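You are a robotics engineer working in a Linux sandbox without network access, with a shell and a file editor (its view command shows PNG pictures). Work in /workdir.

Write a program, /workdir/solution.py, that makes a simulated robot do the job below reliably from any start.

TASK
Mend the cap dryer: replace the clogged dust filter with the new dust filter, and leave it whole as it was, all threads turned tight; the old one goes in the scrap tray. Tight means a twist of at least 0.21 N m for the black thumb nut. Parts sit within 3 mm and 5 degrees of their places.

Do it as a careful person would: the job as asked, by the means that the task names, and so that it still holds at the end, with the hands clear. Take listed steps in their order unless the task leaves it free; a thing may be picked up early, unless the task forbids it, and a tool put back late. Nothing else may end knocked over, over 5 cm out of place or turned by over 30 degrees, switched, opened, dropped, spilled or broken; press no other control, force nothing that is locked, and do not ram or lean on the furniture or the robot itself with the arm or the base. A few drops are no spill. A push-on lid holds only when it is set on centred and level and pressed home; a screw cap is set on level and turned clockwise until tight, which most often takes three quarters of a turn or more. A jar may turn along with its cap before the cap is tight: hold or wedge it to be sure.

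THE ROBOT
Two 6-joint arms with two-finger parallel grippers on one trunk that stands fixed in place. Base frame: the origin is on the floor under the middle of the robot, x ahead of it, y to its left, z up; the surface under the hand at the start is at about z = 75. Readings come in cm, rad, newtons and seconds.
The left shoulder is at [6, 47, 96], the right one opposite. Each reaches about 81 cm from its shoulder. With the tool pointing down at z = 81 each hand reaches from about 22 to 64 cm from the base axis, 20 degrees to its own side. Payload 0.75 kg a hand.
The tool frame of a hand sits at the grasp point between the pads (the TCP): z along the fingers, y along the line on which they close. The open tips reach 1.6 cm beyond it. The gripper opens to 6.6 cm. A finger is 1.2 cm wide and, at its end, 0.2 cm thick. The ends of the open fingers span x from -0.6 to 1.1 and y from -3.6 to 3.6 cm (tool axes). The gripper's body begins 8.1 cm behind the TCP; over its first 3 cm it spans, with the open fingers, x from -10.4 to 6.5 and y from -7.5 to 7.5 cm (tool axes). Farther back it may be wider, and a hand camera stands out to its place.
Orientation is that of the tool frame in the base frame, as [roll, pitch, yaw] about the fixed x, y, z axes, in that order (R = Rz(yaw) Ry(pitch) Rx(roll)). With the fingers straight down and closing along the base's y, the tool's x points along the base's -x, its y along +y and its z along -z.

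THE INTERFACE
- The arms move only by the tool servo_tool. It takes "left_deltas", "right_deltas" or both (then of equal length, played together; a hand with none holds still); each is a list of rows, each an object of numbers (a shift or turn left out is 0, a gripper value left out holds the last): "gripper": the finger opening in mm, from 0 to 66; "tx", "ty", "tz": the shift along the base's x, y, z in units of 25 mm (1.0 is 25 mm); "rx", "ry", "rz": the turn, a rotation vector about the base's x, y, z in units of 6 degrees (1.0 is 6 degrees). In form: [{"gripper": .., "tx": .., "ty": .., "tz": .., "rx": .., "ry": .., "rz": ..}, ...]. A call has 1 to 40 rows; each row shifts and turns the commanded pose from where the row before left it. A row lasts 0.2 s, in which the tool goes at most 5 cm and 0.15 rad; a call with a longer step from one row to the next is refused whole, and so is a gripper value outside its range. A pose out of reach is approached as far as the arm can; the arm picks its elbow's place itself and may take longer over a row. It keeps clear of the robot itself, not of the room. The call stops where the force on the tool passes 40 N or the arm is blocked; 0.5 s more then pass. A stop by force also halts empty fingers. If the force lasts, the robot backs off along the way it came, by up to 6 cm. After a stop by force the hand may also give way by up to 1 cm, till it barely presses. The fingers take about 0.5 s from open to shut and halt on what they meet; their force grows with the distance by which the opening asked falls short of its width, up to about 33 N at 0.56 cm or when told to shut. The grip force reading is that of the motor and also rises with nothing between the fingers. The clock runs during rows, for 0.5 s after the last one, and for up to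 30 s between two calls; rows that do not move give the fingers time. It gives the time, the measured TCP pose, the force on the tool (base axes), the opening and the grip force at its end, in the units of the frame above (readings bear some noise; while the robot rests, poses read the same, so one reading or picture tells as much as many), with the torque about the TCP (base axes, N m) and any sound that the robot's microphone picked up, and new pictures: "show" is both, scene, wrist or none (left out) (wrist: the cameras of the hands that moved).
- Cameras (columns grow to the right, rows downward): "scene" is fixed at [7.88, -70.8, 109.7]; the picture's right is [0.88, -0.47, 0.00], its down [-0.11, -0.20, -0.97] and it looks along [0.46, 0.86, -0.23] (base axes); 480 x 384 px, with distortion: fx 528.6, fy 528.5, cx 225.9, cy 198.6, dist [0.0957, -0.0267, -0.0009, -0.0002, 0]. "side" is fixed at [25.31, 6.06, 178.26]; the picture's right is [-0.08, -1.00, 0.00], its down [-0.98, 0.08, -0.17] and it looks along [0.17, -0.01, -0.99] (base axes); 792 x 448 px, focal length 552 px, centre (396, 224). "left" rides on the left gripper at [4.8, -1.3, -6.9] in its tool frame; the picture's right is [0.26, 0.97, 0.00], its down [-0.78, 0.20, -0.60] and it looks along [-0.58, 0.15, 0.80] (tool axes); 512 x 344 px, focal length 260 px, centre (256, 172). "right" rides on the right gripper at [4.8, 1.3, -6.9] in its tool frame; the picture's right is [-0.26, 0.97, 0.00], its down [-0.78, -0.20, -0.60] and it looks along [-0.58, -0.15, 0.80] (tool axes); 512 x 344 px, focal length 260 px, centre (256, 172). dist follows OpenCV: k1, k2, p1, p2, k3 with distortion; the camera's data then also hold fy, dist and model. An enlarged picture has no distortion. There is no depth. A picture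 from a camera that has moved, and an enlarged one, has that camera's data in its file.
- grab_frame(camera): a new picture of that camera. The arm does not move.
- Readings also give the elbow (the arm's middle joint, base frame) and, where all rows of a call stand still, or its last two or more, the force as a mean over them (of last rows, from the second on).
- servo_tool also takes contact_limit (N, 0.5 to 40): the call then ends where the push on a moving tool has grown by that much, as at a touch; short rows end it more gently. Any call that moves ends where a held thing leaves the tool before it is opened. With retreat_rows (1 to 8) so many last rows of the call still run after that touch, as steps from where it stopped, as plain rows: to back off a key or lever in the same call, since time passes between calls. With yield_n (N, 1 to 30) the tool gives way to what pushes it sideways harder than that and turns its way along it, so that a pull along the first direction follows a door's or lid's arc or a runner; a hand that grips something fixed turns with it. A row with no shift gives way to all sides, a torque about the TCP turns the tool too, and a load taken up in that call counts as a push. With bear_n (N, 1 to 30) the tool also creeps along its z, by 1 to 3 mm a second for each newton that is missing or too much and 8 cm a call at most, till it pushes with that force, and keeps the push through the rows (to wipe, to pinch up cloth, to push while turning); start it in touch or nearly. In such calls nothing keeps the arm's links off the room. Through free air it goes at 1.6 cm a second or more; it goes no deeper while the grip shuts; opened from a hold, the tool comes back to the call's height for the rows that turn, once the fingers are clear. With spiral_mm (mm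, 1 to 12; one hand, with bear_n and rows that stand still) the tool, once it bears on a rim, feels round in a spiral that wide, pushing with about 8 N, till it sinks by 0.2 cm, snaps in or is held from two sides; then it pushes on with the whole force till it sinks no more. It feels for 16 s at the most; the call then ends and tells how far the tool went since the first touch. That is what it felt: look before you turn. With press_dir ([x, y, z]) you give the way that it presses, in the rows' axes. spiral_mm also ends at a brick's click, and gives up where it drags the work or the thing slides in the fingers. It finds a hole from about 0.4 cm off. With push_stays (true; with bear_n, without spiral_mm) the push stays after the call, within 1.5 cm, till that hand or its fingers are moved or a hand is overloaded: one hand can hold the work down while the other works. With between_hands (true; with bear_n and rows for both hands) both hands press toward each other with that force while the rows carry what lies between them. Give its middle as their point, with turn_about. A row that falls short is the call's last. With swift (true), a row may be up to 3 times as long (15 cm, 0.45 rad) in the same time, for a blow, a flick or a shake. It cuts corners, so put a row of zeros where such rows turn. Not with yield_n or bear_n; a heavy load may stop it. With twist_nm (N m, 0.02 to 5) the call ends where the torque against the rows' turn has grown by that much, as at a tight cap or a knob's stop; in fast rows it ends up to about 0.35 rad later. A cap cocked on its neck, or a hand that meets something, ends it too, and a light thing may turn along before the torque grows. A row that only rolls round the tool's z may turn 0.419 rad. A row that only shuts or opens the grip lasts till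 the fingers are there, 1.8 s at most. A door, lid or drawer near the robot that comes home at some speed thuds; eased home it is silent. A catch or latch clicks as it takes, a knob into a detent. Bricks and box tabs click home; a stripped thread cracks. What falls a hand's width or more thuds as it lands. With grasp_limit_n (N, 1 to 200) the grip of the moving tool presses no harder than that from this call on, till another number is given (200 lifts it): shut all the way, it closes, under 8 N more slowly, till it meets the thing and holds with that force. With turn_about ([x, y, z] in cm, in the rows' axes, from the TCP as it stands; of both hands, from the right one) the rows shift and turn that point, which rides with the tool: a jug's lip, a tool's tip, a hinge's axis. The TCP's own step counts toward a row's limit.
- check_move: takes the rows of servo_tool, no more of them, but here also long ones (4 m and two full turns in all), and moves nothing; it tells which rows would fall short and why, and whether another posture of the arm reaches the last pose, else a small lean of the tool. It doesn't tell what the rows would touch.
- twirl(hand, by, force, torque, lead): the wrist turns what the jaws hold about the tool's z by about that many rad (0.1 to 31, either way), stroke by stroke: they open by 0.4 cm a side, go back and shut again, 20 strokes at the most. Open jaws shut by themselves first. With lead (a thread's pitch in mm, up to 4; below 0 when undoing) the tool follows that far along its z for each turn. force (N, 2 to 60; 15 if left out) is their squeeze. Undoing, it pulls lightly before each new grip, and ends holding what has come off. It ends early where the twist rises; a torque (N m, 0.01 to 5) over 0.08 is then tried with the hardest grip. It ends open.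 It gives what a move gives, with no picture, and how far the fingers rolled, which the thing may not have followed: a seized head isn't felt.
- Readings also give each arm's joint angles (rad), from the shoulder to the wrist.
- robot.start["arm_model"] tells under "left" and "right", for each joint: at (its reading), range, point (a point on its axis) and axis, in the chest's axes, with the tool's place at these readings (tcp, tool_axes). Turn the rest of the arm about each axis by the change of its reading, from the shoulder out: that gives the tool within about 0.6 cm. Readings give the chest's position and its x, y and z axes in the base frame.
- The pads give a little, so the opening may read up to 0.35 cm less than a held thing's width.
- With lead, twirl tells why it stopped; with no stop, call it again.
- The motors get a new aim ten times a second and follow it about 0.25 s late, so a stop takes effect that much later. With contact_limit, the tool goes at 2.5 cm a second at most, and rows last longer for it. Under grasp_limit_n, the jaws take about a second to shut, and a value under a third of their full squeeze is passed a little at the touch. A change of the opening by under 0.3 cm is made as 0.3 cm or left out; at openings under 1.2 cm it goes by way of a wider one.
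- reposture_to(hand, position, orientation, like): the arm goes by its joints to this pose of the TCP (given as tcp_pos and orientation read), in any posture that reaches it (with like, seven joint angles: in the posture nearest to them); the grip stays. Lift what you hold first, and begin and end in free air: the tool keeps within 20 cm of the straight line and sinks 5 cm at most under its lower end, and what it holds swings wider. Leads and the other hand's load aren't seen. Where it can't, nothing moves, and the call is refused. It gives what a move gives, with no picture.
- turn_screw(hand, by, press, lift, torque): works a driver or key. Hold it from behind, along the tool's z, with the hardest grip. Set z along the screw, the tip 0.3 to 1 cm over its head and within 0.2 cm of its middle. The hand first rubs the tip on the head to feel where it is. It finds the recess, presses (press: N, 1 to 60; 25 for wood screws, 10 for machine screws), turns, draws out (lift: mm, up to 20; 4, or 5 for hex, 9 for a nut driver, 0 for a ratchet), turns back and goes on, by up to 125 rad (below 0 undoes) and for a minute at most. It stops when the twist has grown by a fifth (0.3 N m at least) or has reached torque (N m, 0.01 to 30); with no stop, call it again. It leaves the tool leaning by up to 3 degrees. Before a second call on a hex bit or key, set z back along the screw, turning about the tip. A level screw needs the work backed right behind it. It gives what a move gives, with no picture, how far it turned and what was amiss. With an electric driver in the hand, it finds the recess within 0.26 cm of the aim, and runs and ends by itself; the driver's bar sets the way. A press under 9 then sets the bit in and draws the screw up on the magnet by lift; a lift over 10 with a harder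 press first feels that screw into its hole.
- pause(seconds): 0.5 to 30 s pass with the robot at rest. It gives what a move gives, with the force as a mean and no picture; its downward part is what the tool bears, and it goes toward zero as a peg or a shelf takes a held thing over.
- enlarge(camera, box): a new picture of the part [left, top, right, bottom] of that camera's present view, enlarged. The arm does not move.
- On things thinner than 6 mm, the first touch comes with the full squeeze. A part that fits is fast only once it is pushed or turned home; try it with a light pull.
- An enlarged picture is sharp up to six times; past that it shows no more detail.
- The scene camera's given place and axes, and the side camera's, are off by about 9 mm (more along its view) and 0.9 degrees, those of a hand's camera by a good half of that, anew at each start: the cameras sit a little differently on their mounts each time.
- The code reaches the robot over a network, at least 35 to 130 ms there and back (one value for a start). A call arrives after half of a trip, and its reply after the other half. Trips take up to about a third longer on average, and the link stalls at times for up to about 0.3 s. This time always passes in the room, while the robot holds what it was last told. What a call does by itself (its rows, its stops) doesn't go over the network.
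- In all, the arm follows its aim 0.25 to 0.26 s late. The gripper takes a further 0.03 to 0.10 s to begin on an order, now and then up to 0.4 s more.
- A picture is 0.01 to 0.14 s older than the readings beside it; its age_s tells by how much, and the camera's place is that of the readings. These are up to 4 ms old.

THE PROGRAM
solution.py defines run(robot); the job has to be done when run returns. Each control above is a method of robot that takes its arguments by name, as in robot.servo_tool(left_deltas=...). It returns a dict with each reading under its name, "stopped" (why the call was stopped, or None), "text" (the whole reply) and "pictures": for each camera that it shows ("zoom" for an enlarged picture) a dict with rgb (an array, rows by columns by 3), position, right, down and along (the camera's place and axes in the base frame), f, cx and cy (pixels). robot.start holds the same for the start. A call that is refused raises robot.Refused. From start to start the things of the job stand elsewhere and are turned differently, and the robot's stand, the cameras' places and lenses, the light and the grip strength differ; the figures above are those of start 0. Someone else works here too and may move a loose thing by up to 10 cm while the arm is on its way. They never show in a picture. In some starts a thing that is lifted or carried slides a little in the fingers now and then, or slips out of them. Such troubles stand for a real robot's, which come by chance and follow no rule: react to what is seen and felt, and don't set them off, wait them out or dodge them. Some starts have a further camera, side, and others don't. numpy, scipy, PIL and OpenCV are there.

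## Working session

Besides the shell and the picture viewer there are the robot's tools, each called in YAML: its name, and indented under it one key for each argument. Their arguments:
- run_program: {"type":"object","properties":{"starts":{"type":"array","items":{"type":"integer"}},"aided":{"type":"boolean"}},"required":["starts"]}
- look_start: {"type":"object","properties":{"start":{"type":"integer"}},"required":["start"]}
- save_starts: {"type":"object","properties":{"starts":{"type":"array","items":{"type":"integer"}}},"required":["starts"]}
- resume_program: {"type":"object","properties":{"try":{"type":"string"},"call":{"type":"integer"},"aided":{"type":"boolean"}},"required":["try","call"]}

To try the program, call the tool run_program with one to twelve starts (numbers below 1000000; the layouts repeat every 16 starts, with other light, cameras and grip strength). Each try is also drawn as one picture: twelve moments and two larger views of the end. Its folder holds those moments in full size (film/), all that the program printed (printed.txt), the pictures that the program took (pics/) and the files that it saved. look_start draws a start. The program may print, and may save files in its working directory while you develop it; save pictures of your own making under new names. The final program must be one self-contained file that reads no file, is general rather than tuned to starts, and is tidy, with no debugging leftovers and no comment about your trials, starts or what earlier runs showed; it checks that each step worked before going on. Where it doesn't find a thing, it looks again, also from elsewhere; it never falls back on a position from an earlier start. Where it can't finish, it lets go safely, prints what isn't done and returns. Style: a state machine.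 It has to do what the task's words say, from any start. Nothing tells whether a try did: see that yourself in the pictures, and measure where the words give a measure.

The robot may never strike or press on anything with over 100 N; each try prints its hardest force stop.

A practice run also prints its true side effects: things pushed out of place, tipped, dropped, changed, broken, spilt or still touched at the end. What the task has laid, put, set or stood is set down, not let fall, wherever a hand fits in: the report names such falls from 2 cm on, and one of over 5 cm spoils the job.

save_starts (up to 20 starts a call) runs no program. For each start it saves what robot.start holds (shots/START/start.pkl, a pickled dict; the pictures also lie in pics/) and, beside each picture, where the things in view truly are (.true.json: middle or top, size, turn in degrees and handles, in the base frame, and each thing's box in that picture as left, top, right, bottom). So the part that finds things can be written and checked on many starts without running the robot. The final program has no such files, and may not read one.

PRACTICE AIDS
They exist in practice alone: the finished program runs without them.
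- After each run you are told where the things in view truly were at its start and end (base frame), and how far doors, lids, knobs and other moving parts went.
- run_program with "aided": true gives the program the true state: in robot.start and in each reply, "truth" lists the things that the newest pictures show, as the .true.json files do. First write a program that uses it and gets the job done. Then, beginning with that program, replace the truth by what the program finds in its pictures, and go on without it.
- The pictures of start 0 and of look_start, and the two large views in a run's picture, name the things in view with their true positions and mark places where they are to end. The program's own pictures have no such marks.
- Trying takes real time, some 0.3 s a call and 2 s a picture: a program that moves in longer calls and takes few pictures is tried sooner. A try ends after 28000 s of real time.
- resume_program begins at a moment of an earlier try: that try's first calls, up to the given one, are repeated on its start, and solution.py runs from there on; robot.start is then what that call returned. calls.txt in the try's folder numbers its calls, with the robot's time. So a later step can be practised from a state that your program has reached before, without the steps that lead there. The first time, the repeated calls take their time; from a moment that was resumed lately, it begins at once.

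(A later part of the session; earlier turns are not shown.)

```bash
cd /workdir && cat src/i_plan.py src/e_chain.py src/d_hand.py
```

```text
# ---------------------------------------------------------------- planning

LEANS = np.radians(np.arange(-35, 36, 5))
LEAN_COSTS = 4 * LEANS ** 2 + 15 * np.maximum(LEANS - 0.15, 0) ** 2   # the camera sees badly from low down
STROKE_HEIGHT = 1.0   # of the pads above a nut's foot
NUT_GAPE = 3.8
CROWDED = 9.0         # the cost of having to make room
SWEEP = 0.8           # of one stroke; it turns the eight-sided nut on by one side


def skin_of(part):
    return np.vstack([solid.skin() for solid in part.hull])


class Planner:
    """Chooses postures, grasps, places and routes by their cost; what can't be done costs infinitely much."""

    def __init__(self, bench, arms):
        self.bench, self.arms = bench, arms

    def arm_room(self, arm, q, **leaving_out):
        """The least distance of the gripper's body, wrist and forearm from anything, for each posture."""
        _, elbow, wrist, tool = arm.chain.frames(q)
        limbs = np.concatenate([apply(wrist, np.outer((0, 3, 6), UP)),
                                apply(elbow, np.outer((0, 7, 14, 20, 25), UP))], axis=-2)
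        return np.minimum(self.bench.room_at(apply(tool, arm.body), **leaving_out).min(axis=-1),
                          self.bench.room_at(limbs, **leaving_out).min(axis=-1) - 4.0)

    def pose_cost(self, arm, tools, opening, **leaving_out):
        """The cost of standing at each of the tool poses."""
        q = arm.chain.solve(tools)
        cost = arm.chain.strain(q)
        open_to = np.isfinite(cost)
        if open_to.any():
            body = self.arm_room(arm, q[open_to], **leaving_out)
            fingers = self.bench.room_at(apply(tools[open_to], finger_points(opening)), **leaving_out).min(axis=-1)
            cost[open_to] += np.where((body > 0.45) & (fingers > 0.12), 2 * np.maximum(1.5 - body, 0) ** 2, np.inf)
        return cost

    def place_cost(self, arm, part, poses, holds, site):
        """The cost of lifting the part from poses, or lowering it to them; holds are its poses in the tool frame."""
        tools = poses @ inv(holds)
        lift = self.bench.lift_from(part, poses.reshape(-1, 4, 4)[0], site)
        return np.maximum(*(self.pose_cost(arm, shift(z=z) @ tools, part.gape, but=part, tray=site is not Site.TRAY)
                            for z in (0.0, lift)))

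    def blur(self, arm, part, tool, hold):
        """How badly a picture from this pose would show the held part's place over the dryer."""
        camera, held = arm.camera_at(tool, part.width), Placed(part.solids, tool @ hold)
        solids, others = self.bench.dryer_model(but=part)
        bars = [Placed(part.hull, held.T)] + [other for other in others if other.solids is not part.solids]
        prior = spread_of(0.4, 0.4, 0.2, 0.01, 0.01, 0.04)
        dryer = camera.expected_spread(Placed(solids, self.bench.dryer), prior, bars)
        own = camera.expected_spread(held, prior)
        return tuple(math.sqrt(s[0, 0] + s[1, 1] + (0 if part.round and s is own else STUD_X ** 2 * s[5, 5]))
                     for s in (dryer, own))

    def with_sight(self, arm, part, cost, poses, holds):
        """The costs with that of the view added, for the cheapest of the ways to hold the part over its seat."""
        poses, holds = (np.broadcast_to(T, cost.shape + (4, 4)).reshape(-1, 4, 4) for T in (poses, holds))
        total, lift = np.full(cost.size, np.inf), shift(z=part.clear - part.seat[2, 3])
        for k in np.argsort(cost, axis=None)[:120]:
            if cost.flat[k] < total.min() + (0 if part.round else 3):
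                dryer, own = self.blur(arm, part, lift @ poses[k] @ inv(holds[k]), holds[k])
                total[k] = cost.flat[k] + min(4 * dryer, 1.0) + 10 * own
        return total.reshape(cost.shape)

    def grasps(self, arm, part, site):
        """The ways for the arm to take the part to the site, as (cost, hold), the cheapest first."""
        holds = inv(shift(z=part.grip) @ pointing_down(HEADINGS[:, None], LEANS) @ shift(*-PADS))
        here = self.bench.pose_of(part)
        fits = Placed(part.hull, np.eye(4)).distance(apply(inv(holds), arm.body)).min(axis=-1) > 0.5
        cost = np.where(fits, LEAN_COSTS, np.inf) + self.place_cost(arm, part, here, holds, part.site)
        if site is not Site.BOARD:
            there = self.place_cost(arm, part, self.goal(part, site), holds, site)
            cost = cost + np.minimum(there, there.min(axis=0) + (np.min(part.yaw_cost) if site is Site.DRYER else 0))
        if not part.round:
            cost = self.with_sight(arm, part, cost, self.goal(part, Site.DRYER), holds)
        cost, holds = cost.ravel(), holds.reshape(-1, 4, 4)
        return [(cost[k], holds[k]) for k in np.argsort(cost)[:12] if np.isfinite(cost[k])]

    def goal(self, part, site):
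        return self.bench.dryer @ part.seat if site is Site.DRYER else self.bench.tray @ shift(z=TRAY_FLOOR)

    def places(self, part, site, taker):
        """The poses that the part may take at the site, with their costs."""
        if site is Site.BOARD:
            return self.free_spots(part, taker)
        turned = part.yaw_cost if site is Site.DRYER else 0.0
        return self.goal(part, site) @ spin("z", HEADINGS), np.where(HEADINGS == 0, 0.0, turned)

    def placing(self, arm, part, hold, site, poses, cost):
        """The cost and the pose of the best of these places for the held part."""
        rough = cost + arm.chain.strain(arm.chain.solve(poses @ inv(hold)))
        likely = np.argsort(rough)[:400]
        poses, cost = poses[likely], cost[likely] + self.place_cost(arm, part, poses[likely], hold, site)
        if site is Site.DRYER:
            cost = self.with_sight(arm, part, cost, poses, hold)
        return cost.min(), poses[cost.argmin()]

    def reach_costs(self, arm, part, spots):
        """How awkward it is for the arm to take the part from each spot."""
        away, leans = arm.chain.shoulder - spots[:, :3, 3], LEANS[LEANS >= 0]
        tools = shift(z=part.grip + 3) @ spots[:, None] @ pointing_down(np.arctan2(away[:, 1:2], away[:, :1]), leans)
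        return (arm.chain.strain(arm.chain.solve(tools @ shift(*-PADS))) + 4 * leans ** 2).min(axis=1)

    def spot_costs(self, part, spots, but):
        """For each spot and heading, how tight a place it is for the part."""
        bench, skin, middles = self.bench, skin_of(part), spots[:, :3, 3] + 0.4 * UP

        def room_at(points):
            return np.minimum.reduce([thing.distance(points) for thing in bench.obstacles(but)]
                                     + [bench.surroundings(points) + 0.5])

        radius, cost = part.hull[0].radius, np.full((len(spots), len(HEADINGS)), np.inf)
        margin = bench.margin_at(middles) - 0.55 * radius
        free = (room_at(middles) > max(radius + 1.2, 4.0)) & (margin > 1.0)
        poses = spots[free, None] @ spin("z", HEADINGS[:1 if part.round else None])
        room = room_at(apply(poses, skin[skin[:, 2] == skin[:, 2].min()] * (1, 1, 0) + 0.4 * UP)).min(axis=-1)
        cost[free] = np.where(room > 1.2, 0.12 * np.maximum(4.0 - room, 0) ** 2, np.inf)
        extra = 0.1 * np.maximum(3.5 - margin, 0) ** 2 + 0.01 * np.linalg.norm(middles - bench.dryer[:3, 3], axis=-1)
        if part is bench.hood:   # it would be in the gripper's way
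            for T in (bench.dryer, bench.tray, bench.pose_of(bench.fresh)):
                extra += 0.03 * np.maximum(16 - np.linalg.norm(spots[:, :2, 3] - T[:2, 3], axis=-1), 0) ** 2
        return cost + extra[:, None]

    def crowding(self, part, spots):
        """For each spot of the part, the least cost found for then parking the parts that are still to come off."""
        bench, waiting = self.bench, []
        for later in [bench.hood, bench.clogged, bench.guard, bench.charcoal, *bench.nuts]:
            if later is part or later.site is not Site.DRYER or bench.fresh.site is Site.DRYER:
                continue
            arms = self.takers(later, Site.DRYER)
            reach = np.min([self.reach_costs(arm, later, spots) for arm in arms[:1] or self.arms], axis=0)
            if later is bench.clogged:   # it needs a spot only if it has to change hands
                scrappers = self.takers(later, Site.TRAY)
                if not scrappers or set(arms) & set(scrappers):
                    continue
                reach += self.reach_costs(scrappers[0], later, spots)
            waiting.append((later.bulk, reach + self.spot_costs(later, spots, part).min(axis=1)))
        apart = np.linalg.norm(spots[:, None, :2, 3] - spots[:, :2, 3], axis=-1)
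        best, dice = np.full(len(spots), np.inf), np.random.default_rng(0)
        for _ in range(24):
            room, total = apart - part.bulk, np.zeros(len(spots))
            for bulk, cost in waiting:
                usable = np.flatnonzero(np.isfinite(cost))
                if len(usable):
                    offers = np.where(room[:, usable] > bulk, cost[usable], CROWDED)
                    pick = (offers + spots[usable, :2, 3] @ dice.normal(0, 0.06, 2)).argmin(axis=1)
                    total += offers[np.arange(len(spots)), pick]
                    room = np.minimum(room, apart[usable[pick]] - bulk)
                else:
                    total += CROWDED
            best = np.minimum(best, total)
        return best

    def free_spots(self, part, taker):
        """Poses on the board where the part may wait till the taker fetches it, with their costs."""
        x, y = grid(span(-15, 15, 1.5), span(-30, 30, 1.5)).T
        spots = shift(*apply(self.bench.board, np.c_[x, y, 0 * x]).T[:2], BOARD_TOP)
        crowding = self.crowding(part, spots)
        if part is self.bench.cage and not part.shifted:   # where it is in the way, the other arm can move it on
            handed_on = np.max([self.reach_costs(arm, part, spots) for arm in self.arms], axis=0)
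            crowding = np.minimum(crowding, handed_on + CROWDED)
        cost = self.spot_costs(part, spots, part) + (self.reach_costs(taker, part, spots) + crowding)[:, None]
        return (spots[:, None] @ spin("z", HEADINGS)).reshape(-1, 4, 4), cost.ravel()

    def transfer(self, part, site, busy):
        """The cost, arm, hold, site and taker of the part's next move; by way of the board if need be."""
        for target, taker in [(site, None)] + [(Site.BOARD, taker) for taker in self.takers(part, site)]:
            best = (np.inf,)
            for arm in sorted(self.arms, key=lambda arm: arm is not busy):
                grasps = self.grasps(arm, part, target)
                places = self.places(part, target, taker or arm) if grasps else None
                for cost, hold in grasps:
                    cost += 0.5 * (arm is not busy)
                    if cost + places[1].min() + 0.5 < best[0]:
                        cost += self.placing(arm, part, hold, target, *places)[0]
                        best = (cost, arm, hold) if cost < best[0] else best
            if np.isfinite(best[0]):
                return (*best, target, taker or best[1])
        return np.inf, None, None, None, None

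    def takers(self, part, site):
        """The arms that could put the part at the site, the handiest first."""
        if site is Site.BOARD:
            return []
        holds = inv(shift(z=part.grip) @ pointing_down(HEADINGS[:, None], LEANS) @ shift(*-PADS))
        tools = shift(z=np.array([0.0, self.bench.lift_from(part, self.goal(part, site), site)]))[:, None, None]
        tools = tools @ self.goal(part, site) @ inv(holds)
        costs = {arm: (arm.chain.strain(arm.chain.solve(tools)).max(axis=0) + LEAN_COSTS).min() for arm in self.arms}
        return sorted((arm for arm in self.arms if np.isfinite(costs[arm])), key=costs.get)

    def strokes(self, nut, busy):
        """The arm for turning the nut, and its tool's pose in the nut's frame at mid-stroke."""
        rolls, leans = around(64), np.radians([0, 4, 8, 11, 14, 17, 20, 23])
        half = round(SWEEP / 2 / rolls[1])
        axes = shift(z=STROKE_HEIGHT) @ pointing_down(around(16)[:, None], leans)
        tools = axes[:, :, None] @ spin("z", rolls) @ shift(z=-PADS[2])
        down, best = shift(z=-nut.rise) @ self.bench.pose_of(nut) @ tools, (np.inf,)
        for arm in self.arms:
            cost = self.pose_cost(arm, down, NUT_GAPE, but=nut)
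            cost = np.maximum(cost, arm.chain.strain(arm.chain.solve(shift(z=1.0) @ down)))
            cost += 30 * tools[..., 2, 1] ** 2 + 25 * leans[:, None] ** 2 + 0.5 * (arm is not busy)
            above = np.maximum(*(self.pose_cost(arm, shift(z=z) @ down[:, :, ::2], NUT_GAPE, but=nut)
                                 for z in (1.5, 3.0))).repeat(2, axis=-1)
            total = np.max([np.roll(cost, k, axis=-1) for k in range(-half, half + 1)], axis=0) + 0.3 * above
            if total.min() < best[0]:
                best = (total.min(), arm, tools.reshape(-1, 4, 4)[total.argmin()])
        if not np.isfinite(best[0]):
            raise Trouble("no arm can turn the %s" % nut.name)
        return best[1:]

    def peek(self, arm, part, hold, seat):
        """A pose near the seat from which the dryer shows well beside the held part."""
        over = shift(z=part.clear - part.seat[2, 3]) @ seat @ inv(hold)
        moves = [(0.0, 0.0, 0.0)] + [(r * math.cos(a), r * math.sin(a), z) for a in around(8)
                                     for r, z in ((3.5, 1.0), (7.0, 1.0), (11.0, 1.0))]
        tools = shift(*np.transpose(moves)) @ over
        cost = self.pose_cost(arm, tools, part.width) + 0.04 * np.linalg.norm(moves, axis=1)
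        cost[1:][self.bench.room_at(apply(tools[1:] @ hold, skin_of(part))).min(axis=-1) < 1.4] = np.inf
        for k in np.flatnonzero(np.isfinite(cost)):
            cost[k] += 10 * self.blur(arm, part, tools[k], hold)[0]
        return tools[cost.argmin()]

    def viewpoint(self, arm, point, height, used=()):
        """A pose from which the camera looks down on the point from that height, unlike the poses used so far."""
        tools = pointing_down(HEADINGS[:, None], LEANS).reshape(-1, 4, 4)
        rays = tools[:, :3, :3] @ arm.camera_at(np.eye(4), WIDE_OPEN).rays((256, 135))
        eyes = point + rays * (height / np.minimum(rays[:, 2:], -0.2))
        tools[:, :3, 3] = eyes - tools[:, :3, :3] @ arm.mount[:3, 3]
        cost = self.pose_cost(arm, tools, WIDE_OPEN) + 8 * (1 + unit(rays)[:, 2])
        cost += 0.15 * np.abs(arm.chain.solve(tools) - arm.posture)[:, 5]
        cost[self.bench.room_at(apply(tools, PADS)) < 4.0] = np.inf
        for T in used:
            cost += 2 * np.exp(-wrap(yaw_of(tools) - yaw_of(T)) ** 2)
        if not np.isfinite(cost.min()):
            raise Trouble("the %s hand can't get a view" % arm.name)
        return tools[cost.argmin()]

    def raised(self, arm, T, z):
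        """Poses within reach with the pads at that height: one that leans further than T, one drawn inwards."""
        chain, T = arm.chain, shift(z=z - apply(T, PADS)[2]) @ T
        inward = unit((chain.shoulder - T[:3, 3]) * (1, 1, 0))
        steps, turn = np.arange(25)[:, None], np.cross(UP, inward)
        leaning = np.array([nudged(T, np.r_[0, 0, 0, 0.03 * k * turn]) for k in steps])
        drawn = shift(*(0.7 * steps * inward).T) @ T
        return [poses[(chain.strain(chain.solve(poses)) + 0.1 * steps[:, 0]).argmin()] for poses in (leaning, drawn)]

    def above(self, arm, T, rise, opening):
        """The tool so far above T, or as near to that as the arm can stand."""
        tools = np.array([shift(z=rise) @ T] + self.raised(arm, T, apply(T, PADS)[2] + rise))
        return tools[(self.pose_cost(arm, tools, opening) + (0.0, 0.7, 1.5)).argmin()]

    def route(self, arm, goal, opening, part=None, hold=None):
        """Tool poses that lead to the goal well clear of everything, no higher than need be."""
        points = finger_points(opening)
        if part:
            points = np.vstack([points, apply(hold, skin_of(part))])
        start = arm.T
        low, high = sorted(apply(T, PADS)[2] for T in (start, goal))
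        ways = [[goal]]
        for z in [low, high] + list(np.arange(high + 2, max(high + 5, BOARD_TOP + 36), 2.0)):
            for A, B in zip(self.raised(arm, start, max(z, apply(start, PADS)[2])),
                            self.raised(arm, goal, max(z, apply(goal, PADS)[2]))):
                ways.append([T for T, end in ((A, start), (B, goal)) if norm(twist_between(T, end)) > 0.3] + [goal])
        best = (np.inf,)
        for way in ways:
            q = arm.chain.solve(np.array([start] + way))
            tools = np.concatenate([arm.chain.path(a, b, 1.0) for a, b in zip(q, q[1:])])
            q = arm.chain.solve(tools)
            room = np.minimum(self.arm_room(arm, q), self.bench.room_at(apply(tools, points)).min(axis=-1))
            strain = np.minimum(arm.chain.strain(q), 30)
            length = np.linalg.norm(np.diff(tools[:, :3, 3], axis=0), axis=1).sum()
            cost = 0.04 * length + 0.2 * len(way) + 0.3 * (np.maximum(2.5 - room, 0) ** 2).sum() + 0.02 * strain.sum()
            if room.min() > min(0.5, room[0] - 0.2, room[-1] - 0.2) and cost < best[0]:
                best = (cost, way)
        if not np.isfinite(best[0]):
            raise Trouble("the %s hand finds no clear way" % arm.name)
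        return best[1]
# ---------------------------------------------------------------- arm kinematics

MOVING = [0, 1, 3, 4, 5, 6]   # the entries of a seven-angle reading that are joints


class Chain:
    """A turret, two links and a spherical wrist. Angles and poses may come in arrays."""

    def __init__(self, model, chest):
        at, points = np.array(model["at"], float)[MOVING], np.array(model["point"], float)[MOVING]
        self.limits = np.array(model["range"], float)[MOVING]
        self.sense = float(np.sign(model["axis"][0][2]))
        self.shoulder = points[1] + chest
        upper = points[2] - points[1]
        self.upper, self.fore, self.hand = norm(upper), norm(points[4] - points[2]), norm(model["tcp"] - points[4])
        self.crook = math.atan2((spin("z", -self.sense * at[0])[:3, :3] @ upper)[0], upper[2]) - at[1]

    def frames(self, q):
        """The poses of the turret, the elbow, the wrist and the tool."""
        turn, lift, fold, roll, pitch, twist = np.moveaxis(q, -1, 0)
        turret = shift(*self.shoulder) @ spin("z", self.sense * turn)
        elbow = turret @ spin("y", lift + self.crook) @ shift(z=self.upper) @ spin("y", fold - self.crook)
        wrist = elbow @ shift(z=self.fore) @ spin("z", self.sense * roll) @ spin("y", pitch)
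        return turret, elbow, wrist, wrist @ spin("z", self.sense * twist) @ shift(z=self.hand)

    def forward(self, q):
        return self.frames(q)[3]

    def jacobian(self, q):
        turret, elbow, wrist, tool = self.frames(q)
        axes = np.array([self.sense * UP, turret[:3, 1], turret[:3, 1],
                         self.sense * elbow[:3, 2], wrist[:3, 1], self.sense * wrist[:3, 2]])
        points = np.array([frame[:3, 3] for frame in (turret, turret, elbow, wrist, wrist, wrist)])
        return np.vstack([np.cross(axes, tool[:3, 3] - points).T, axes.T])

    def wrist_of(self, T):
        return T[..., :3, 3] - self.hand * T[..., :3, 2]

    def solve(self, T):
        """The elbow-up joint angles for T; the arm is stretched towards a pose that is too far."""
        x, y, z = np.moveaxis(self.wrist_of(T) - self.shoulder, -1, 0)
        a, b, turn = self.upper, self.fore, np.arctan2(y, x)
        fold = np.arccos(np.clip((x * x + y * y + z * z - a * a - b * b) / (2 * a * b), -1, 1))
        lift = np.arctan2(np.hypot(x, y), z) - np.arctan2(b * np.sin(fold), a + b * np.cos(fold))
        R = spin("y", -lift - fold) @ spin("z", -turn) @ T
        return np.stack([self.sense * turn, lift - self.crook, fold + self.crook,
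                         self.sense * np.arctan2(R[..., 1, 2], R[..., 0, 2]), np.arccos(np.clip(R[..., 2, 2], -1, 1)),
                         self.sense * np.arctan2(R[..., 2, 1], -R[..., 2, 0])], axis=-1)

    def strain(self, q):
        """How awkward a posture is: 0 for an easy one, infinite near a joint's end or a singularity."""
        room = np.minimum(q - self.limits[:, 0], self.limits[:, 1] - q)
        spare = np.stack([room[..., 1], room[..., 2], 2 * room[..., 4], room[..., 5] - 0.1, q[..., 2] - self.crook - 0.1,
                          q[..., 4] - 0.2, 1.5 - np.abs(q[..., 3])], axis=-1)
        return np.where((spare > 0.1).all(axis=-1), (8 * np.maximum(0.55 - spare, 0) ** 2).sum(axis=-1), np.inf)

    def path(self, start, goal, step):
        """Tool poses between two postures, at most step apart; the wrist goes straight and its joints evenly."""
        A, B = self.forward(start), self.forward(goal)
        change = np.abs(goal - start)
        turn = change[3:].max() + change[0] if change[5] > 1.2 else 1.1 * norm(twist_between(A, B)[3:])
        count = max(1, math.ceil(max(norm(B[:3, 3] - A[:3, 3]) / step, turn / 0.11)))
        share = np.arange(count + 1)[:, None] / count
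        poses = self.forward(start + share * (goal - start))
        poses[:, :3, 3] += self.wrist_of(A) + share * (self.wrist_of(B) - self.wrist_of(A)) - self.wrist_of(poses)
        return poses
# ---------------------------------------------------------------- the gripper

TIP_FRAME = shift(0.27, 0.0, 1.5) @ spin("y", 0.062)   # between the finger tips, in the tool frame
PADS = apply(TIP_FRAME, (0.0, 0.0, -0.4))              # where the pads bear


def pointing_down(heading, lean):
    """The tool with its camera towards heading, leaning that way."""
    return spin("z", heading) @ spin("x", math.pi) @ spin("y", -np.asarray(lean))


def finger_edges(opening):
    """Samples of the three straight edges of each finger that stand against the background."""
    rows, y = [], opening / 2
    for s in (-1, 1):
        inner, outer = np.array([-0.273, s * 0.089, -1]), np.array([0.273, s * 0.423, -1])
        near, far = np.array([0.497, s * (y + 0.222), 0]), np.array([-0.497, s * y, 0])
        rows += [line_samples((-0.42, s * y, 0), (0.42, s * y, 0), (0, -0.3 * s, 1), 0.1),
                 line_samples(far + 0.15 * inner, far + 3.3 * inner, (-1, -0.3 * s, 0), 0.15),
                 line_samples(near + 0.15 * outer, near + 3.3 * outer, (1, 0.5 * s, 0), 0.15)]
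    return carried(TIP_FRAME, stack(rows))


def finger_screen(T, opening):
    """What the fingers hide from their camera."""
    solids, y = [], opening / 2
    for s in (-1, 1):
        solids.append(Convex([(0, 0, 1, 0), (0, 0, -1, 5.2), (1, 0, 0.273, 0.5), (-1, 0, 0.273, 0.5),
                              (0, -s, -0.089, -y), (0, s, 0.423, y + 0.23)]))
        solids.append(Convex([(0, 0, 1, -4.9), (0, 0, -1, 9), (1, 0, 0, 2.6), (-1, 0, 0, 2.4),
                              (1, 0, 1, -3.1), (0, -s, 0, -y - 0.4), (0, s, 0, y + 2.4)]))
    return Placed(solids, T @ TIP_FRAME)


def finger_points(opening):
    """Points along the fingers' corners, in the tool frame."""
    h, sx, sy, outer = grid((0, 0.7, 1.5, 2.5, 4, 5.5, 7.5), (-1, 1), (-1, 1), (0, 1)).T
    y = opening / 2 + np.where(outer, np.minimum(0.23 + 0.423 * h, 2.4), 0.089 * h)
    return apply(TIP_FRAME, np.c_[sx * (0.5 + 0.273 * h), sy * y, -h])


def body_points(side):
    """Points on the gripper's rail, motor and camera, in the tool frame."""
    boxes = [Box(2.5, 7.5, -11.5, -8.1), Box(3.95, 2.4, -14.0, -8.3, x=-6.45),
             Box(2.1, 1.25, -10.0, -6.3, x=4.6, y=-1.45 * side)]
    return np.vstack([box.skin() for box in boxes])


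def nominal_mount(side):
    along = unit(np.array([-0.577, side * 0.153, 0.802]))
    right = unit(np.cross(along, UP))
    return pose((4.77, -side * 1.26, -7.0), np.c_[right, np.cross(along, right), along])


def fit_mount(shots, nominal):
    """The camera's pose in the tool frame, fitted to the fingers in (picture, opening) pairs."""
    views = [(View(picture, nominal), finger_edges(opening)) for picture, opening in shots]
    moves = grid(*[span(-1.44, 1.44, 0.12)] * 3)
    score = -0.02 * (moves ** 2).sum(axis=1)
    for view, rows in views:
        rows, light = rows[::2], np.log(view.tones[..., 0])
        normals = view.normals(rows)[1]
        pixels = view.project(rows[None, :, :3] - moves[:, None])[0]
        contrast = view.sample(pixels + 3 * normals, light) - view.sample(pixels - 3 * normals, light)
        score += np.clip(contrast, -0.3, 0.3).mean(axis=1)
    fit, weight = Fit(shift(*moves[score.argmax()]) @ nominal), inv(spread_of(0.5, 0.5, 0.5, 0.006, 0.006, 0.006))
    for reach in (8, 5, 3, 2, 2):
        measures = []
        for view, rows in views:
            view.T = fit.T
            rows = rows[view.shows(rows[:, :3])]
            pixels, normals = view.normals(rows)
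            measures.append((-view.slopes(rows[:, :3], normals, view.eye),
                             *view.nearest_edges(pixels, normals, reach, brighter_outside=True)))
        fit = fit_step(measures, reach, twist_between(fit.T, nominal), weight, fit.T)
    return fit
```

```bash
cd /workdir && cat src/a_math.py src/b_solids.py src/c_vision.py
```

```text
"""Mend the cap dryer: strip it, scrap the clogged dust filter, fit the new one and build it up again.

Lengths are in cm and angles in rad. Everything is found by fitting models of the parts to the edges in the
hand cameras' pictures; the same pictures correct the arms' joint readings. The job runs as a state machine.
"""
import enum
import math

import cv2
import numpy as np
from numpy.linalg import inv
from scipy.spatial.transform import Rotation


class Trouble(Exception):
    """A step can't go on as it is."""


# ---------------------------------------------------------------- poses

UP = np.array([0.0, 0.0, 1.0])
STILL = np.zeros(6)


def shift(x=0.0, y=0.0, z=0.0):
    """The pose, or array of poses, that shifts by x, y and z."""
    offset = np.stack(np.broadcast_arrays(x, y, z), axis=-1)
    T = np.zeros(offset.shape[:-1] + (4, 4)) + np.eye(4)
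    T[..., :3, 3] = offset
    return T


def spin(axis, angle):
    """The pose, or array of poses, that turns about the axis "x", "y" or "z"."""
    k = "xyz".index(axis)
    i, j = (k + 1) % 3, (k + 2) % 3
    T = np.zeros(np.shape(angle) + (4, 4)) + np.eye(4)
    T[..., i, i] = T[..., j, j] = np.cos(angle)
    T[..., j, i], T[..., i, j] = np.sin(angle), -np.sin(angle)
    return T


def pose(position, rotation):
    T = shift(*position)
    T[:3, :3] = rotation
    return T


def upright(x, y, z, yaw=0.0):
    return shift(x, y, z) @ spin("z", yaw)


def apply(T, points):
    points = np.asarray(points, float)
    if points.ndim == 1:
        return T[..., :3, :3] @ points + T[..., :3, 3]
    return points @ np.swapaxes(T[..., :3, :3], -1, -2) + T[..., None, :3, 3]


def nudged(T, twist):
    """T shifted by twist[:3] and turned about its own origin by twist[3:], both in the outer axes."""
    return pose(T[:3, 3] + twist[:3], cv2.Rodrigues(np.array(twist[3:], float))[0] @ T[:3, :3])


def twist_between(A, B):
    return np.r_[B[:3, 3] - A[:3, 3], Rotation.from_matrix(B[:3, :3] @ A[:3, :3].T).as_rotvec()]


def yaw_of(T):
    return np.arctan2(T[..., 1, 0], T[..., 0, 0])


def tilt_of(T):
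    return math.acos(min(1.0, max(-1.0, T[2, 2])))


def wrap(angle, period=2 * math.pi):
    return (angle + period / 2) % period - period / 2


def norm(v):
    return float(np.linalg.norm(v))


def unit(v):
    return v / np.maximum(np.linalg.norm(v, axis=-1, keepdims=True), 1e-9)


def skew(v):
    return np.array([[0, -v[2], v[1]], [v[2], 0, -v[0]], [-v[1], v[0], 0]])


def around(count):
    return 2 * math.pi * np.arange(count) / count


def grid(*axes):
    return np.stack(np.meshgrid(*axes, indexing="ij"), axis=-1).reshape(-1, len(axes))


def span(low, high, step):
    return np.linspace(low, high, math.ceil((high - low) / step) + 1)


def spread_of(*sigmas):
    return np.diag(np.array(sigmas, float) ** 2)
# ---------------------------------------------------------------- solids: their outlines, what they hide, how near they are


def line_samples(a, b, outward, step):
    """Rows of point, tangent and outward direction along a straight edge."""
    a, b = np.asarray(a, float), np.asarray(b, float)
    n = max(1, int(norm(b - a) / step))
    points = a + ((np.arange(n) + 0.5) / n)[:, None] * (b - a)
    return np.hstack([points, np.tile(np.r_[unit(b - a), outward], (n, 1))])


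def stack(rows):
    return np.vstack(rows) if rows else np.zeros((0, 9))


def carried(T, rows):
    return np.c_[apply(T, rows[:, :3]), rows[:, 3:6] @ T[:3, :3].T, rows[:, 6:] @ T[:3, :3].T]


def crosses_planes(normals, offsets, eye, points):
    """Whether the sight lines to the points pass through the convex region normals . x <= offsets."""
    room = offsets - normals @ eye
    rate = (points - eye) @ normals.T
    rate = np.where(np.abs(rate) < 1e-9, 1e-9, rate)
    reach = room / rate
    enter = np.where(rate < 0, reach, 0.0).max(axis=1)
    leave = np.where(rate > 0, reach, 1.0).min(axis=1)
    return np.maximum(enter, 0.0) < np.minimum(leave, 1.0)


def corner_distance(*beyond):
    """The signed distance from a solid, given how far a point lies beyond each pair of its faces."""
    return np.sqrt(sum(np.maximum(b, 0) ** 2 for b in beyond)) + np.minimum(np.maximum.reduce(beyond), 0)


class Convex:
    """A convex region that only hides things."""

    def __init__(self, planes):
        planes = np.array(planes, float)
        self.normals, self.offsets = planes[:, :3], planes[:, 3]

    def hides(self, eye, points, grow):
        return crosses_planes(self.normals, self.offsets + grow, eye, points)


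class Box:
    """An upright box with rounded edges; with top_only, just the edges of its top show."""

    def __init__(self, half_x, half_y, bottom, top, radius=0.0, x=0.0, y=0.0, top_only=False):
        self.middle = np.array([x, y, (bottom + top) / 2])
        self.half = np.array([half_x, half_y, (top - bottom) / 2])
        self.radius, self.top_only = radius, top_only

    def outline(self, eye, step):
        eye, core, rows, axes = eye - self.middle, self.half - self.radius, [], np.eye(3)
        for k, i, j in ((0, 1, 2), (1, 0, 2), (2, 0, 1)):
            for si, sj in ((-1, -1), (-1, 1), (1, -1), (1, 1)):
                if self.top_only and (k == 2 or sj < 0):
                    continue
                corner = self.middle + si * core[i] * axes[i] + sj * core[j] * axes[j]
                for a in self.grazing_angles(si * eye[i] - core[i], sj * eye[j] - core[j]):
                    out = si * math.cos(a) * axes[i] + sj * math.sin(a) * axes[j]
                    at = corner + self.radius * out
                    rows.append(line_samples(at - core[k] * axes[k], at + core[k] * axes[k], out, step))
        return stack(rows)

    def grazing_angles(self, u, v):
        """Where round an edge the sight lines from (u, v) graze it."""
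        if not self.radius:
            return [0.0] if v > 0 else [math.pi / 2] if u > 0 else []
        half = math.acos(min(1.0, self.radius / math.hypot(u, v)))
        return [a for a in (wrap(math.atan2(v, u) + s * half) for s in (-1, 1)) if 0 <= a <= math.pi / 2]

    def hides(self, eye, points, grow):
        half = self.half - 0.3 * self.radius + grow
        return crosses_planes(np.vstack([np.eye(3), -np.eye(3)]), np.r_[half, half],
                              eye - self.middle, points - self.middle)

    def distance(self, points):
        return corner_distance(*(np.abs(points[..., k] - self.middle[k]) - self.half[k] for k in range(3)))

    def skin(self):
        points = grid(*(span(-h, h, step) for h, step in zip(self.half, (1.7, 1.7, 3.0))))
        return self.middle + points[(np.abs(points) > self.half - 1e-6).any(axis=1)]


class Ring:
    """A level circle that hides nothing; with near_only, just its near half shows."""

    def __init__(self, radius, z, x=0.0, near_only=False):
        self.radius, self.middle, self.near_only = radius, np.array([x, 0.0, z]), near_only

    def outline(self, eye, step):
        a = around(max(16, int(2 * math.pi * self.radius / step)))
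        out = np.c_[np.cos(a), np.sin(a), 0 * a]
        rows = np.c_[self.middle + self.radius * out, np.cross(UP, out), out]
        return rows[out @ (eye - self.middle) >= self.radius] if self.near_only else rows

    def hides(self, eye, points, grow):
        return np.zeros(len(points), bool)


class Ribs:
    """So many round rods about the z axis, each through the (radius, z) corners."""

    def __init__(self, count, corners, radius):
        corners = apply(spin("z", around(count)), [(r, 0.0, z) for r, z in corners])
        self.starts, self.ways = corners[:, :-1].reshape(-1, 3), np.diff(corners, axis=1).reshape(-1, 3)
        self.radius = radius

    def outline(self, eye, step):
        count = math.ceil(np.linalg.norm(self.ways, axis=1).mean() / (2 * step))
        points = np.vstack([self.starts + (k + 0.5) / count * self.ways for k in range(count)])
        along = np.tile(unit(self.ways), (count, 1))
        out = unit(np.cross(along, eye - points))
        return np.vstack([np.c_[points + side * self.radius * out, along, side * out] for side in (-1, 1)])

    def hides(self, eye, points, grow):
        depth, rays, starts = np.linalg.norm(points - eye, axis=1), unit(points - eye), self.starts - eye
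        start_depth, way_depth = rays @ starts.T, rays @ self.ways.T
        a = (self.ways ** 2).sum(axis=1) - way_depth ** 2
        b = (starts * self.ways).sum(axis=1) - start_depth * way_depth
        share = np.clip(-b / np.maximum(a, 1e-9), 0, 1)
        apart = (starts ** 2).sum(axis=1) - start_depth ** 2 + share * (2 * b + share * a)
        nearer = start_depth + share * way_depth < depth[:, None] + self.radius
        return ((apart < (self.radius + grow) ** 2) & nearer).any(axis=1)


class Cylinder:
    """An upright cylinder; drawn names its edges that show: t(op), s(ides), b(ottom)."""

    def __init__(self, radius, bottom, top, x=0.0, drawn="tsb"):
        self.radius, self.bottom, self.top, self.x, self.drawn = radius, bottom, top, x, drawn

    def outline(self, eye, step):
        rows = [Ring(self.radius, z, self.x, key == "b").outline(eye, step)
                for key, z in (("t", self.top), ("b", self.bottom)) if key in self.drawn]
        away = math.hypot(eye[0] - self.x, eye[1])
        if "s" in self.drawn and away > 1.1 * self.radius:
            for side in (-1, 1):
                a = math.atan2(eye[1], eye[0] - self.x) + side * math.acos(self.radius / away)
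                out = np.array([math.cos(a), math.sin(a), 0.0])
                foot = self.radius * out + (self.x, 0, 0)
                rows.append(line_samples(foot + self.bottom * UP, foot + self.top * UP, out, step))
        return stack(rows)

    def hides(self, eye, points, grow):
        start, way = eye - (self.x, 0, 0), points - eye
        a = np.maximum((way[:, :2] ** 2).sum(axis=1), 1e-9)
        b = way[:, :2] @ start[:2]
        gap = b * b - a * (start[:2] @ start[:2] - (self.radius + grow) ** 2)
        root = np.sqrt(np.maximum(gap, 0))
        rise = np.where(np.abs(way[:, 2]) < 1e-9, 1e-9, way[:, 2])
        s0, s1 = (self.bottom - grow - start[2]) / rise, (self.top + grow - start[2]) / rise
        enter = np.maximum.reduce([(-b - root) / a, np.minimum(s0, s1), np.zeros(len(a))])
        leave = np.minimum.reduce([(-b + root) / a, np.maximum(s0, s1), np.ones(len(a))])
        return (gap > 0) & (enter < leave)

    def distance(self, points):
        return corner_distance(np.hypot(points[..., 0] - self.x, points[..., 1]) - self.radius,
                               np.abs(points[..., 2] - (self.top + self.bottom) / 2) - (self.top - self.bottom) / 2)

    def skin(self):
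        a, z = grid(around(max(8, int(4 * self.radius))), span(self.bottom, self.top, 4.0)).T
        return np.c_[self.x + self.radius * np.cos(a), self.radius * np.sin(a), z]


class Placed:
    """Solids at a pose, which together are a solid again."""

    def __init__(self, solids, T):
        self.solids, self.T, self.back = solids, T, inv(T)

    def outline(self, eye, step):
        return carried(self.T, stack([solid.outline(apply(self.back, eye), step) for solid in self.solids]))

    def hides(self, eye, points, grow):
        return hidden(self.solids, apply(self.back, eye), apply(self.back, points), grow)

    def distance(self, points):
        points = apply(self.back, points)
        return np.minimum.reduce([solid.distance(points) for solid in self.solids])


def hidden(solids, eye, points, grow):
    """Which points lie behind any of the solids."""
    mask = np.zeros(len(points), bool)
    for solid in solids:
        mask |= solid.hides(eye, points, grow)
    return mask
# ---------------------------------------------------------------- pictures, and fitting solids to their edges


class Camera:
    """A camera at the pose T (right, down, along), with the solids that screen its view."""

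    def __init__(self, picture, T, screens=()):
        self.f, self.centre = float(picture["f"]), np.array([picture["cx"], picture["cy"]], float)
        self.size = np.array(picture["rgb"].shape[1::-1], float)
        self.T, self.screens = T, list(screens)

    @property
    def eye(self):
        return self.T[:3, 3]

    def project(self, points):
        local = (np.asarray(points, float) - self.eye) @ self.T[:3, :3]
        depth = np.maximum(local[..., 2:], 0.05)
        return self.f * local[..., :2] / depth + self.centre, depth[..., 0]

    def rays(self, pixels):
        pixels = np.asarray(pixels, float)
        local = np.concatenate([(pixels - self.centre) / self.f, np.ones(pixels.shape[:-1] + (1,))], axis=-1)
        return local @ self.T[:3, :3].T

    def on_level(self, pixels, z):
        rays = self.rays(pixels)
        return self.eye + rays * ((z - self.eye[2]) / np.minimum(rays[..., 2:], -1e-3))

    def inside(self, pixels):
        return ((pixels > 3) & (pixels < self.size - 3)).all(axis=-1)

    def shows(self, points, others=()):
        pixels, depth = self.project(points)
        return self.inside(pixels) & (depth > 2) & ~hidden(list(others) + self.screens, self.eye, points, 0.1)

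    def silhouette(self, thing, spacing=5.0):
        """Samples of the edges that the thing turns to the camera, about so many pixels apart."""
        rows = thing.outline(self.eye, spacing * max(norm(self.eye - thing.T[:3, 3]), 8.0) / self.f)
        return rows[~thing.hides(self.eye, rows[:, :3], -0.04)]

    def outline(self, thing, others=()):
        rows = self.silhouette(thing)
        return rows[self.shows(rows[:, :3], others)]

    def normals(self, rows):
        """Pixels of edge samples, and the edges' outward normals in the picture."""
        pixels = self.project(rows[:, :3])[0]
        along = unit(self.project(rows[:, :3] + 0.01 * rows[:, 3:6])[0] - pixels)
        across = np.c_[-along[:, 1], along[:, 0]]
        outward = self.project(rows[:, :3] + 0.01 * rows[:, 6:9])[0] - pixels
        return pixels, across * np.where((outward * across).sum(axis=1) < 0, -1, 1)[:, None]

    def slopes(self, points, normals, pivot):
        """How the points' pixels move along their normals as the points shift and turn about the pivot."""
        pixels, depth = self.project(points)
        local = np.c_[self.f * normals, -((pixels - self.centre) * normals).sum(axis=1)] / depth[:, None]
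        g = local @ self.T[:3, :3].T
        return np.c_[g, np.cross(points - pivot, g)]

    def expected_spread(self, thing, spread, others=()):
        """The covariance of the thing's twist that a picture from here would leave."""
        rows = self.outline(thing, others)
        J = self.slopes(rows[:, :3], self.normals(rows)[1], thing.T[:3, 3])
        return inv(inv(spread) + 0.1 * J.T @ J)


class View(Camera):
    """A camera with its picture: as lightness and two colour tones, and as a field of edges at twice their angle."""

    def __init__(self, picture, T, screens=()):
        super().__init__(picture, T, screens)
        self.rgb = picture["rgb"]
        r, g, b = cv2.split(np.sqrt(self.rgb.astype(np.float32) + 4))
        light = (r + g + b) / 3
        self.tones = cv2.merge([cv2.GaussianBlur(light, (0, 0), 0.7),
                                cv2.GaussianBlur(10 * (r - b) / light, (0, 0), 1.2),
                                cv2.GaussianBlur(6 * (r + b - 2 * g) / light, (0, 0), 1.2)])
        smooth = cv2.GaussianBlur(self.tones, (0, 0), 1.0)
        gx, gy = cv2.Sobel(smooth, -1, 1, 0) / 4, cv2.Sobel(smooth, -1, 0, 1) / 4
        xx, xy, yy = (gx * gx).sum(-1), (gx * gy).sum(-1), (gy * gy).sum(-1)
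        self.field = np.dstack([xx - yy, 2 * xy]) / (xx + yy + 0.3 ** 2)[..., None]

    def sample(self, pixels, image=None):
        return cv2.remap(self.tones if image is None else image, (pixels - 0.5).astype(np.float32), None,
                         cv2.INTER_LINEAR, borderMode=cv2.BORDER_REPLICATE)

    def nearest_edges(self, pixels, normals, reach, brighter_outside=False):
        """For each sample the offset of the likeliest edge within reach, and that edge's clarity (0 to 1)."""
        offsets = np.arange(-math.ceil(reach) - 1.5, math.ceil(reach) + 1.6, 0.5)
        line = pixels[:, None] + offsets[None, :, None] * normals[:, None]
        along = np.c_[-normals[:, 1], normals[:, 0]][:, None]
        left, middle, right = (self.sample(line + k * along) for k in (-1.5, 0, 1.5))
        tones = (left + middle + right) / 3
        offsets, change = offsets[3:-3], tones[:, 4:] - tones[:, :-4]
        strength = np.maximum(change[..., 0], 0) if brighter_outside else np.linalg.norm(change, axis=-1)
        before, here, after = strength[:, :-2], strength[:, 1:-1], strength[:, 2:]
        slant = 0.6 * np.linalg.norm(right - left, axis=-1)[:, 3:-3]
        clarity = np.maximum(here ** 2 - slant ** 2, 0) / (here ** 2 + slant ** 2 + 0.45 ** 2)
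        merit = np.where((here >= before) & (here > after), clarity, 0) * np.exp(-(offsets / reach) ** 2)
        k, best = np.arange(len(pixels)), merit.argmax(axis=1)
        a, b, c = before[k, best], here[k, best], after[k, best]
        found = offsets[best] + 0.25 * np.clip((a - c) / np.minimum(a - 2 * b + c, -1e-6), -2, 2)
        return found, np.where((merit[k, best] > 0) & (b > 0.2), clarity[k, best], 0.0)

    def agreement(self, points, normals):
        """How well each set of points lies on edges that have these normals."""
        pixels, (nx, ny) = self.project(points)[0], normals.T
        edges = self.sample(pixels, self.field)
        along = np.maximum(edges[..., 0] * (nx * nx - ny * ny) + edges[..., 1] * 2 * nx * ny, 0)
        return ((along - 0.2) * self.inside(pixels)).sum(axis=-1)


class Fit:
    """A fitted pose, with the share and number of edge samples that agree, and what they tell of its twist."""

    def __init__(self, T, share=0.0, count=0, information=np.zeros((6, 6))):
        self.T, self.share, self.count, self.information = T, share, count, information

    @property
    def merit(self):
        return self.count * (self.share - 0.25)

    def holds(self, share=0.45, count=20):
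        return self.share >= share and self.count >= count


def fit_step(measures, reach, offset, weight, T):
    """One robust least-squares step from T, given (slopes, misses, clarity) for each view."""
    J, miss, clarity = (np.concatenate(column) for column in zip(*measures))
    step = STILL
    for scale in (0.6, 0.4, 0.3, 0.25):
        w = clarity / (1 + ((miss - J @ step) / (scale * reach + 0.1)) ** 2) ** 2
        information = J.T @ (J * w[:, None])
        step = np.linalg.solve(information + weight, J.T @ (w * miss) + weight @ offset)
    agree = (np.abs(miss - J @ step) < 1.0) & (clarity > 0.2)
    return Fit(nudged(T, step), float(agree.mean()), int(agree.sum()), information)


def fit_edges(view, solids, start, prior, spread, others=(), reaches=(6, 4, 3, 2, 2)):
    """Fit the solids' pose to the view's edges; spread is the covariance of its twist about prior."""
    fit = Fit(start)
    for reach in reaches:
        rows = view.outline(Placed(solids, fit.T), others)
        if not len(rows):
            return Fit(fit.T)
        pixels, normals = view.normals(rows)
        measure = (view.slopes(rows[:, :3], normals, fit.T[:3, 3]), *view.nearest_edges(pixels, normals, reach))
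        fit = fit_step([measure], reach, twist_between(fit.T, prior), inv(spread), fit.T)
    return fit


def sketch(view, solids, T, others):
    """Unhidden edge samples of the solids, in the picture or not, and their normals."""
    rows = view.silhouette(Placed(solids, T), 7.0)
    rows = rows[~hidden(list(others) + view.screens, view.eye, rows[:, :3], 0.0)]
    return rows[:, :3], view.normals(rows)[1]


def scan(view, solids, guess, radius, turns=(0.0,), others=(), keep=4):
    """The poses, up to radius beside guess and turned by any of turns, whose outlines lie best on edges."""
    step = 2.5 * norm(view.eye - guess[:3, 3]) / view.f
    axis = step * np.arange(-int(radius / step), int(radius / step) + 1)
    moves = grid(axis, axis, [0.0])
    tiles = np.round(moves / 8) * 8
    score = np.zeros((len(turns), len(moves)))
    for tile in np.unique(tiles, axis=0):
        members = (tiles == tile).all(axis=1)
        for k, turn in enumerate(turns):
            points, normals = sketch(view, solids, shift(*tile) @ guess @ spin("z", turn), others)
            if len(points):
                score[k, members] = view.agreement(points + (moves[members] - tile)[:, None], normals)
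    best = score.max(axis=0)
    plane = best.reshape(len(axis), -1)
    peaks = np.flatnonzero(plane >= cv2.dilate(plane, np.ones((5, 5), np.uint8)))
    return [shift(*moves[k]) @ guess @ spin("z", turns[score[:, k].argmax()])
            for k in peaks[np.argsort(-best[peaks])[:keep]]]


def likely_poses(view, solids, guess, spread, others=(), keep=3):
    """Of many poses drawn from the spread about guess, those whose outlines lie best on edges."""
    points, normals = sketch(view, solids, guess, others)
    if not len(points):
        return []
    draws = np.random.default_rng(0).standard_normal((4000, 6)) @ np.linalg.cholesky(spread).T

    def scores(twists):
        moved = points + twists[:, None, :3] + np.cross(twists[:, None, 3:], points - guess[:3, 3])
        return view.agreement(moved, normals)

    twists = 1.3 * draws
    for scale in (0.4, 0.15):
        twists = (twists[np.argsort(-scores(twists))[:8], None] + scale * draws[:1600].reshape(8, -1, 6)).reshape(-1, 6)
    merit = scores(twists).reshape(8, -1)
    best = twists.reshape(8, -1, 6)[np.arange(8), merit.argmax(axis=1)]
    return [nudged(guess, twist) for twist in best[np.argsort(-merit.max(axis=1))[:keep]]]


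def locate(view, solids, guess, spread, others=(), radius=0.0, turns=(0.0,)):
    """Fits of the solids within the spread about guess, and from a scan round it, the best first."""
    fits = [fit_edges(view, solids, start, guess, spread, others)
            for start in [guess] + likely_poses(view, solids, guess, spread, others)]
    if radius:
        fits += [fit_edges(view, solids, start, start, spread, others)
                 for start in scan(view, solids, guess, radius, turns, others)]
    return sorted(fits, key=lambda fit: -fit.merit)


def find_patch(views, likeness, half, guess, radius, turns, others=()):
    """The level rectangle of that half size, near guess, that best covers what has the likeness (1, not -1).

    Gives its pose, and the mean likeness of what is seen of it.
    """
    step, reach = 0.4, radius + norm(half) + 3
    axis = np.arange(-round(reach / step), round(reach / step) + 1) * step
    points = apply(guess, grid(axis, axis, [0.0]))
    votes, seen = np.zeros((2, len(points)))
    for view in views:
        shown = view.shows(points, others)
        pixels = view.project(points[shown])[0].astype(int)
        votes[shown] += likeness(view, view.tones[pixels[:, 1], pixels[:, 0]])
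        seen += shown
    chart = np.c_[votes / np.maximum(seen, 1), seen > 0].reshape(len(axis), len(axis), 2)
    inner, outer = (tuple(2 * round(h / step) + 1 for h in half[::-1] + rim) for rim in (0.0, 2.0))
    away, best = np.hypot(axis[:, None], axis), (-np.inf,)
    for turn in turns:
        back = cv2.getRotationMatrix2D((len(axis) // 2,) * 2, -math.degrees(turn), 1.0)
        turned = cv2.warpAffine(chart, back, chart.shape[:2])
        within, wider = (cv2.boxFilter(turned, -1, size, normalize=False) for size in (inner, outer))
        spilt = (wider - within).sum(axis=-1) / 2
        score = np.where(away < radius, within[..., 0] - spilt - 3 * away, -np.inf)
        i, j = np.unravel_index(score.argmax(), score.shape)
        if score[i, j] > best[0]:
            cover = within[i, j, 0] / max(within[i, j, 1], 0.2 * np.prod(inner))
            best = (score[i, j], guess @ spin("z", turn) @ shift(axis[i], axis[j]), cover)
    return best[1:]
```

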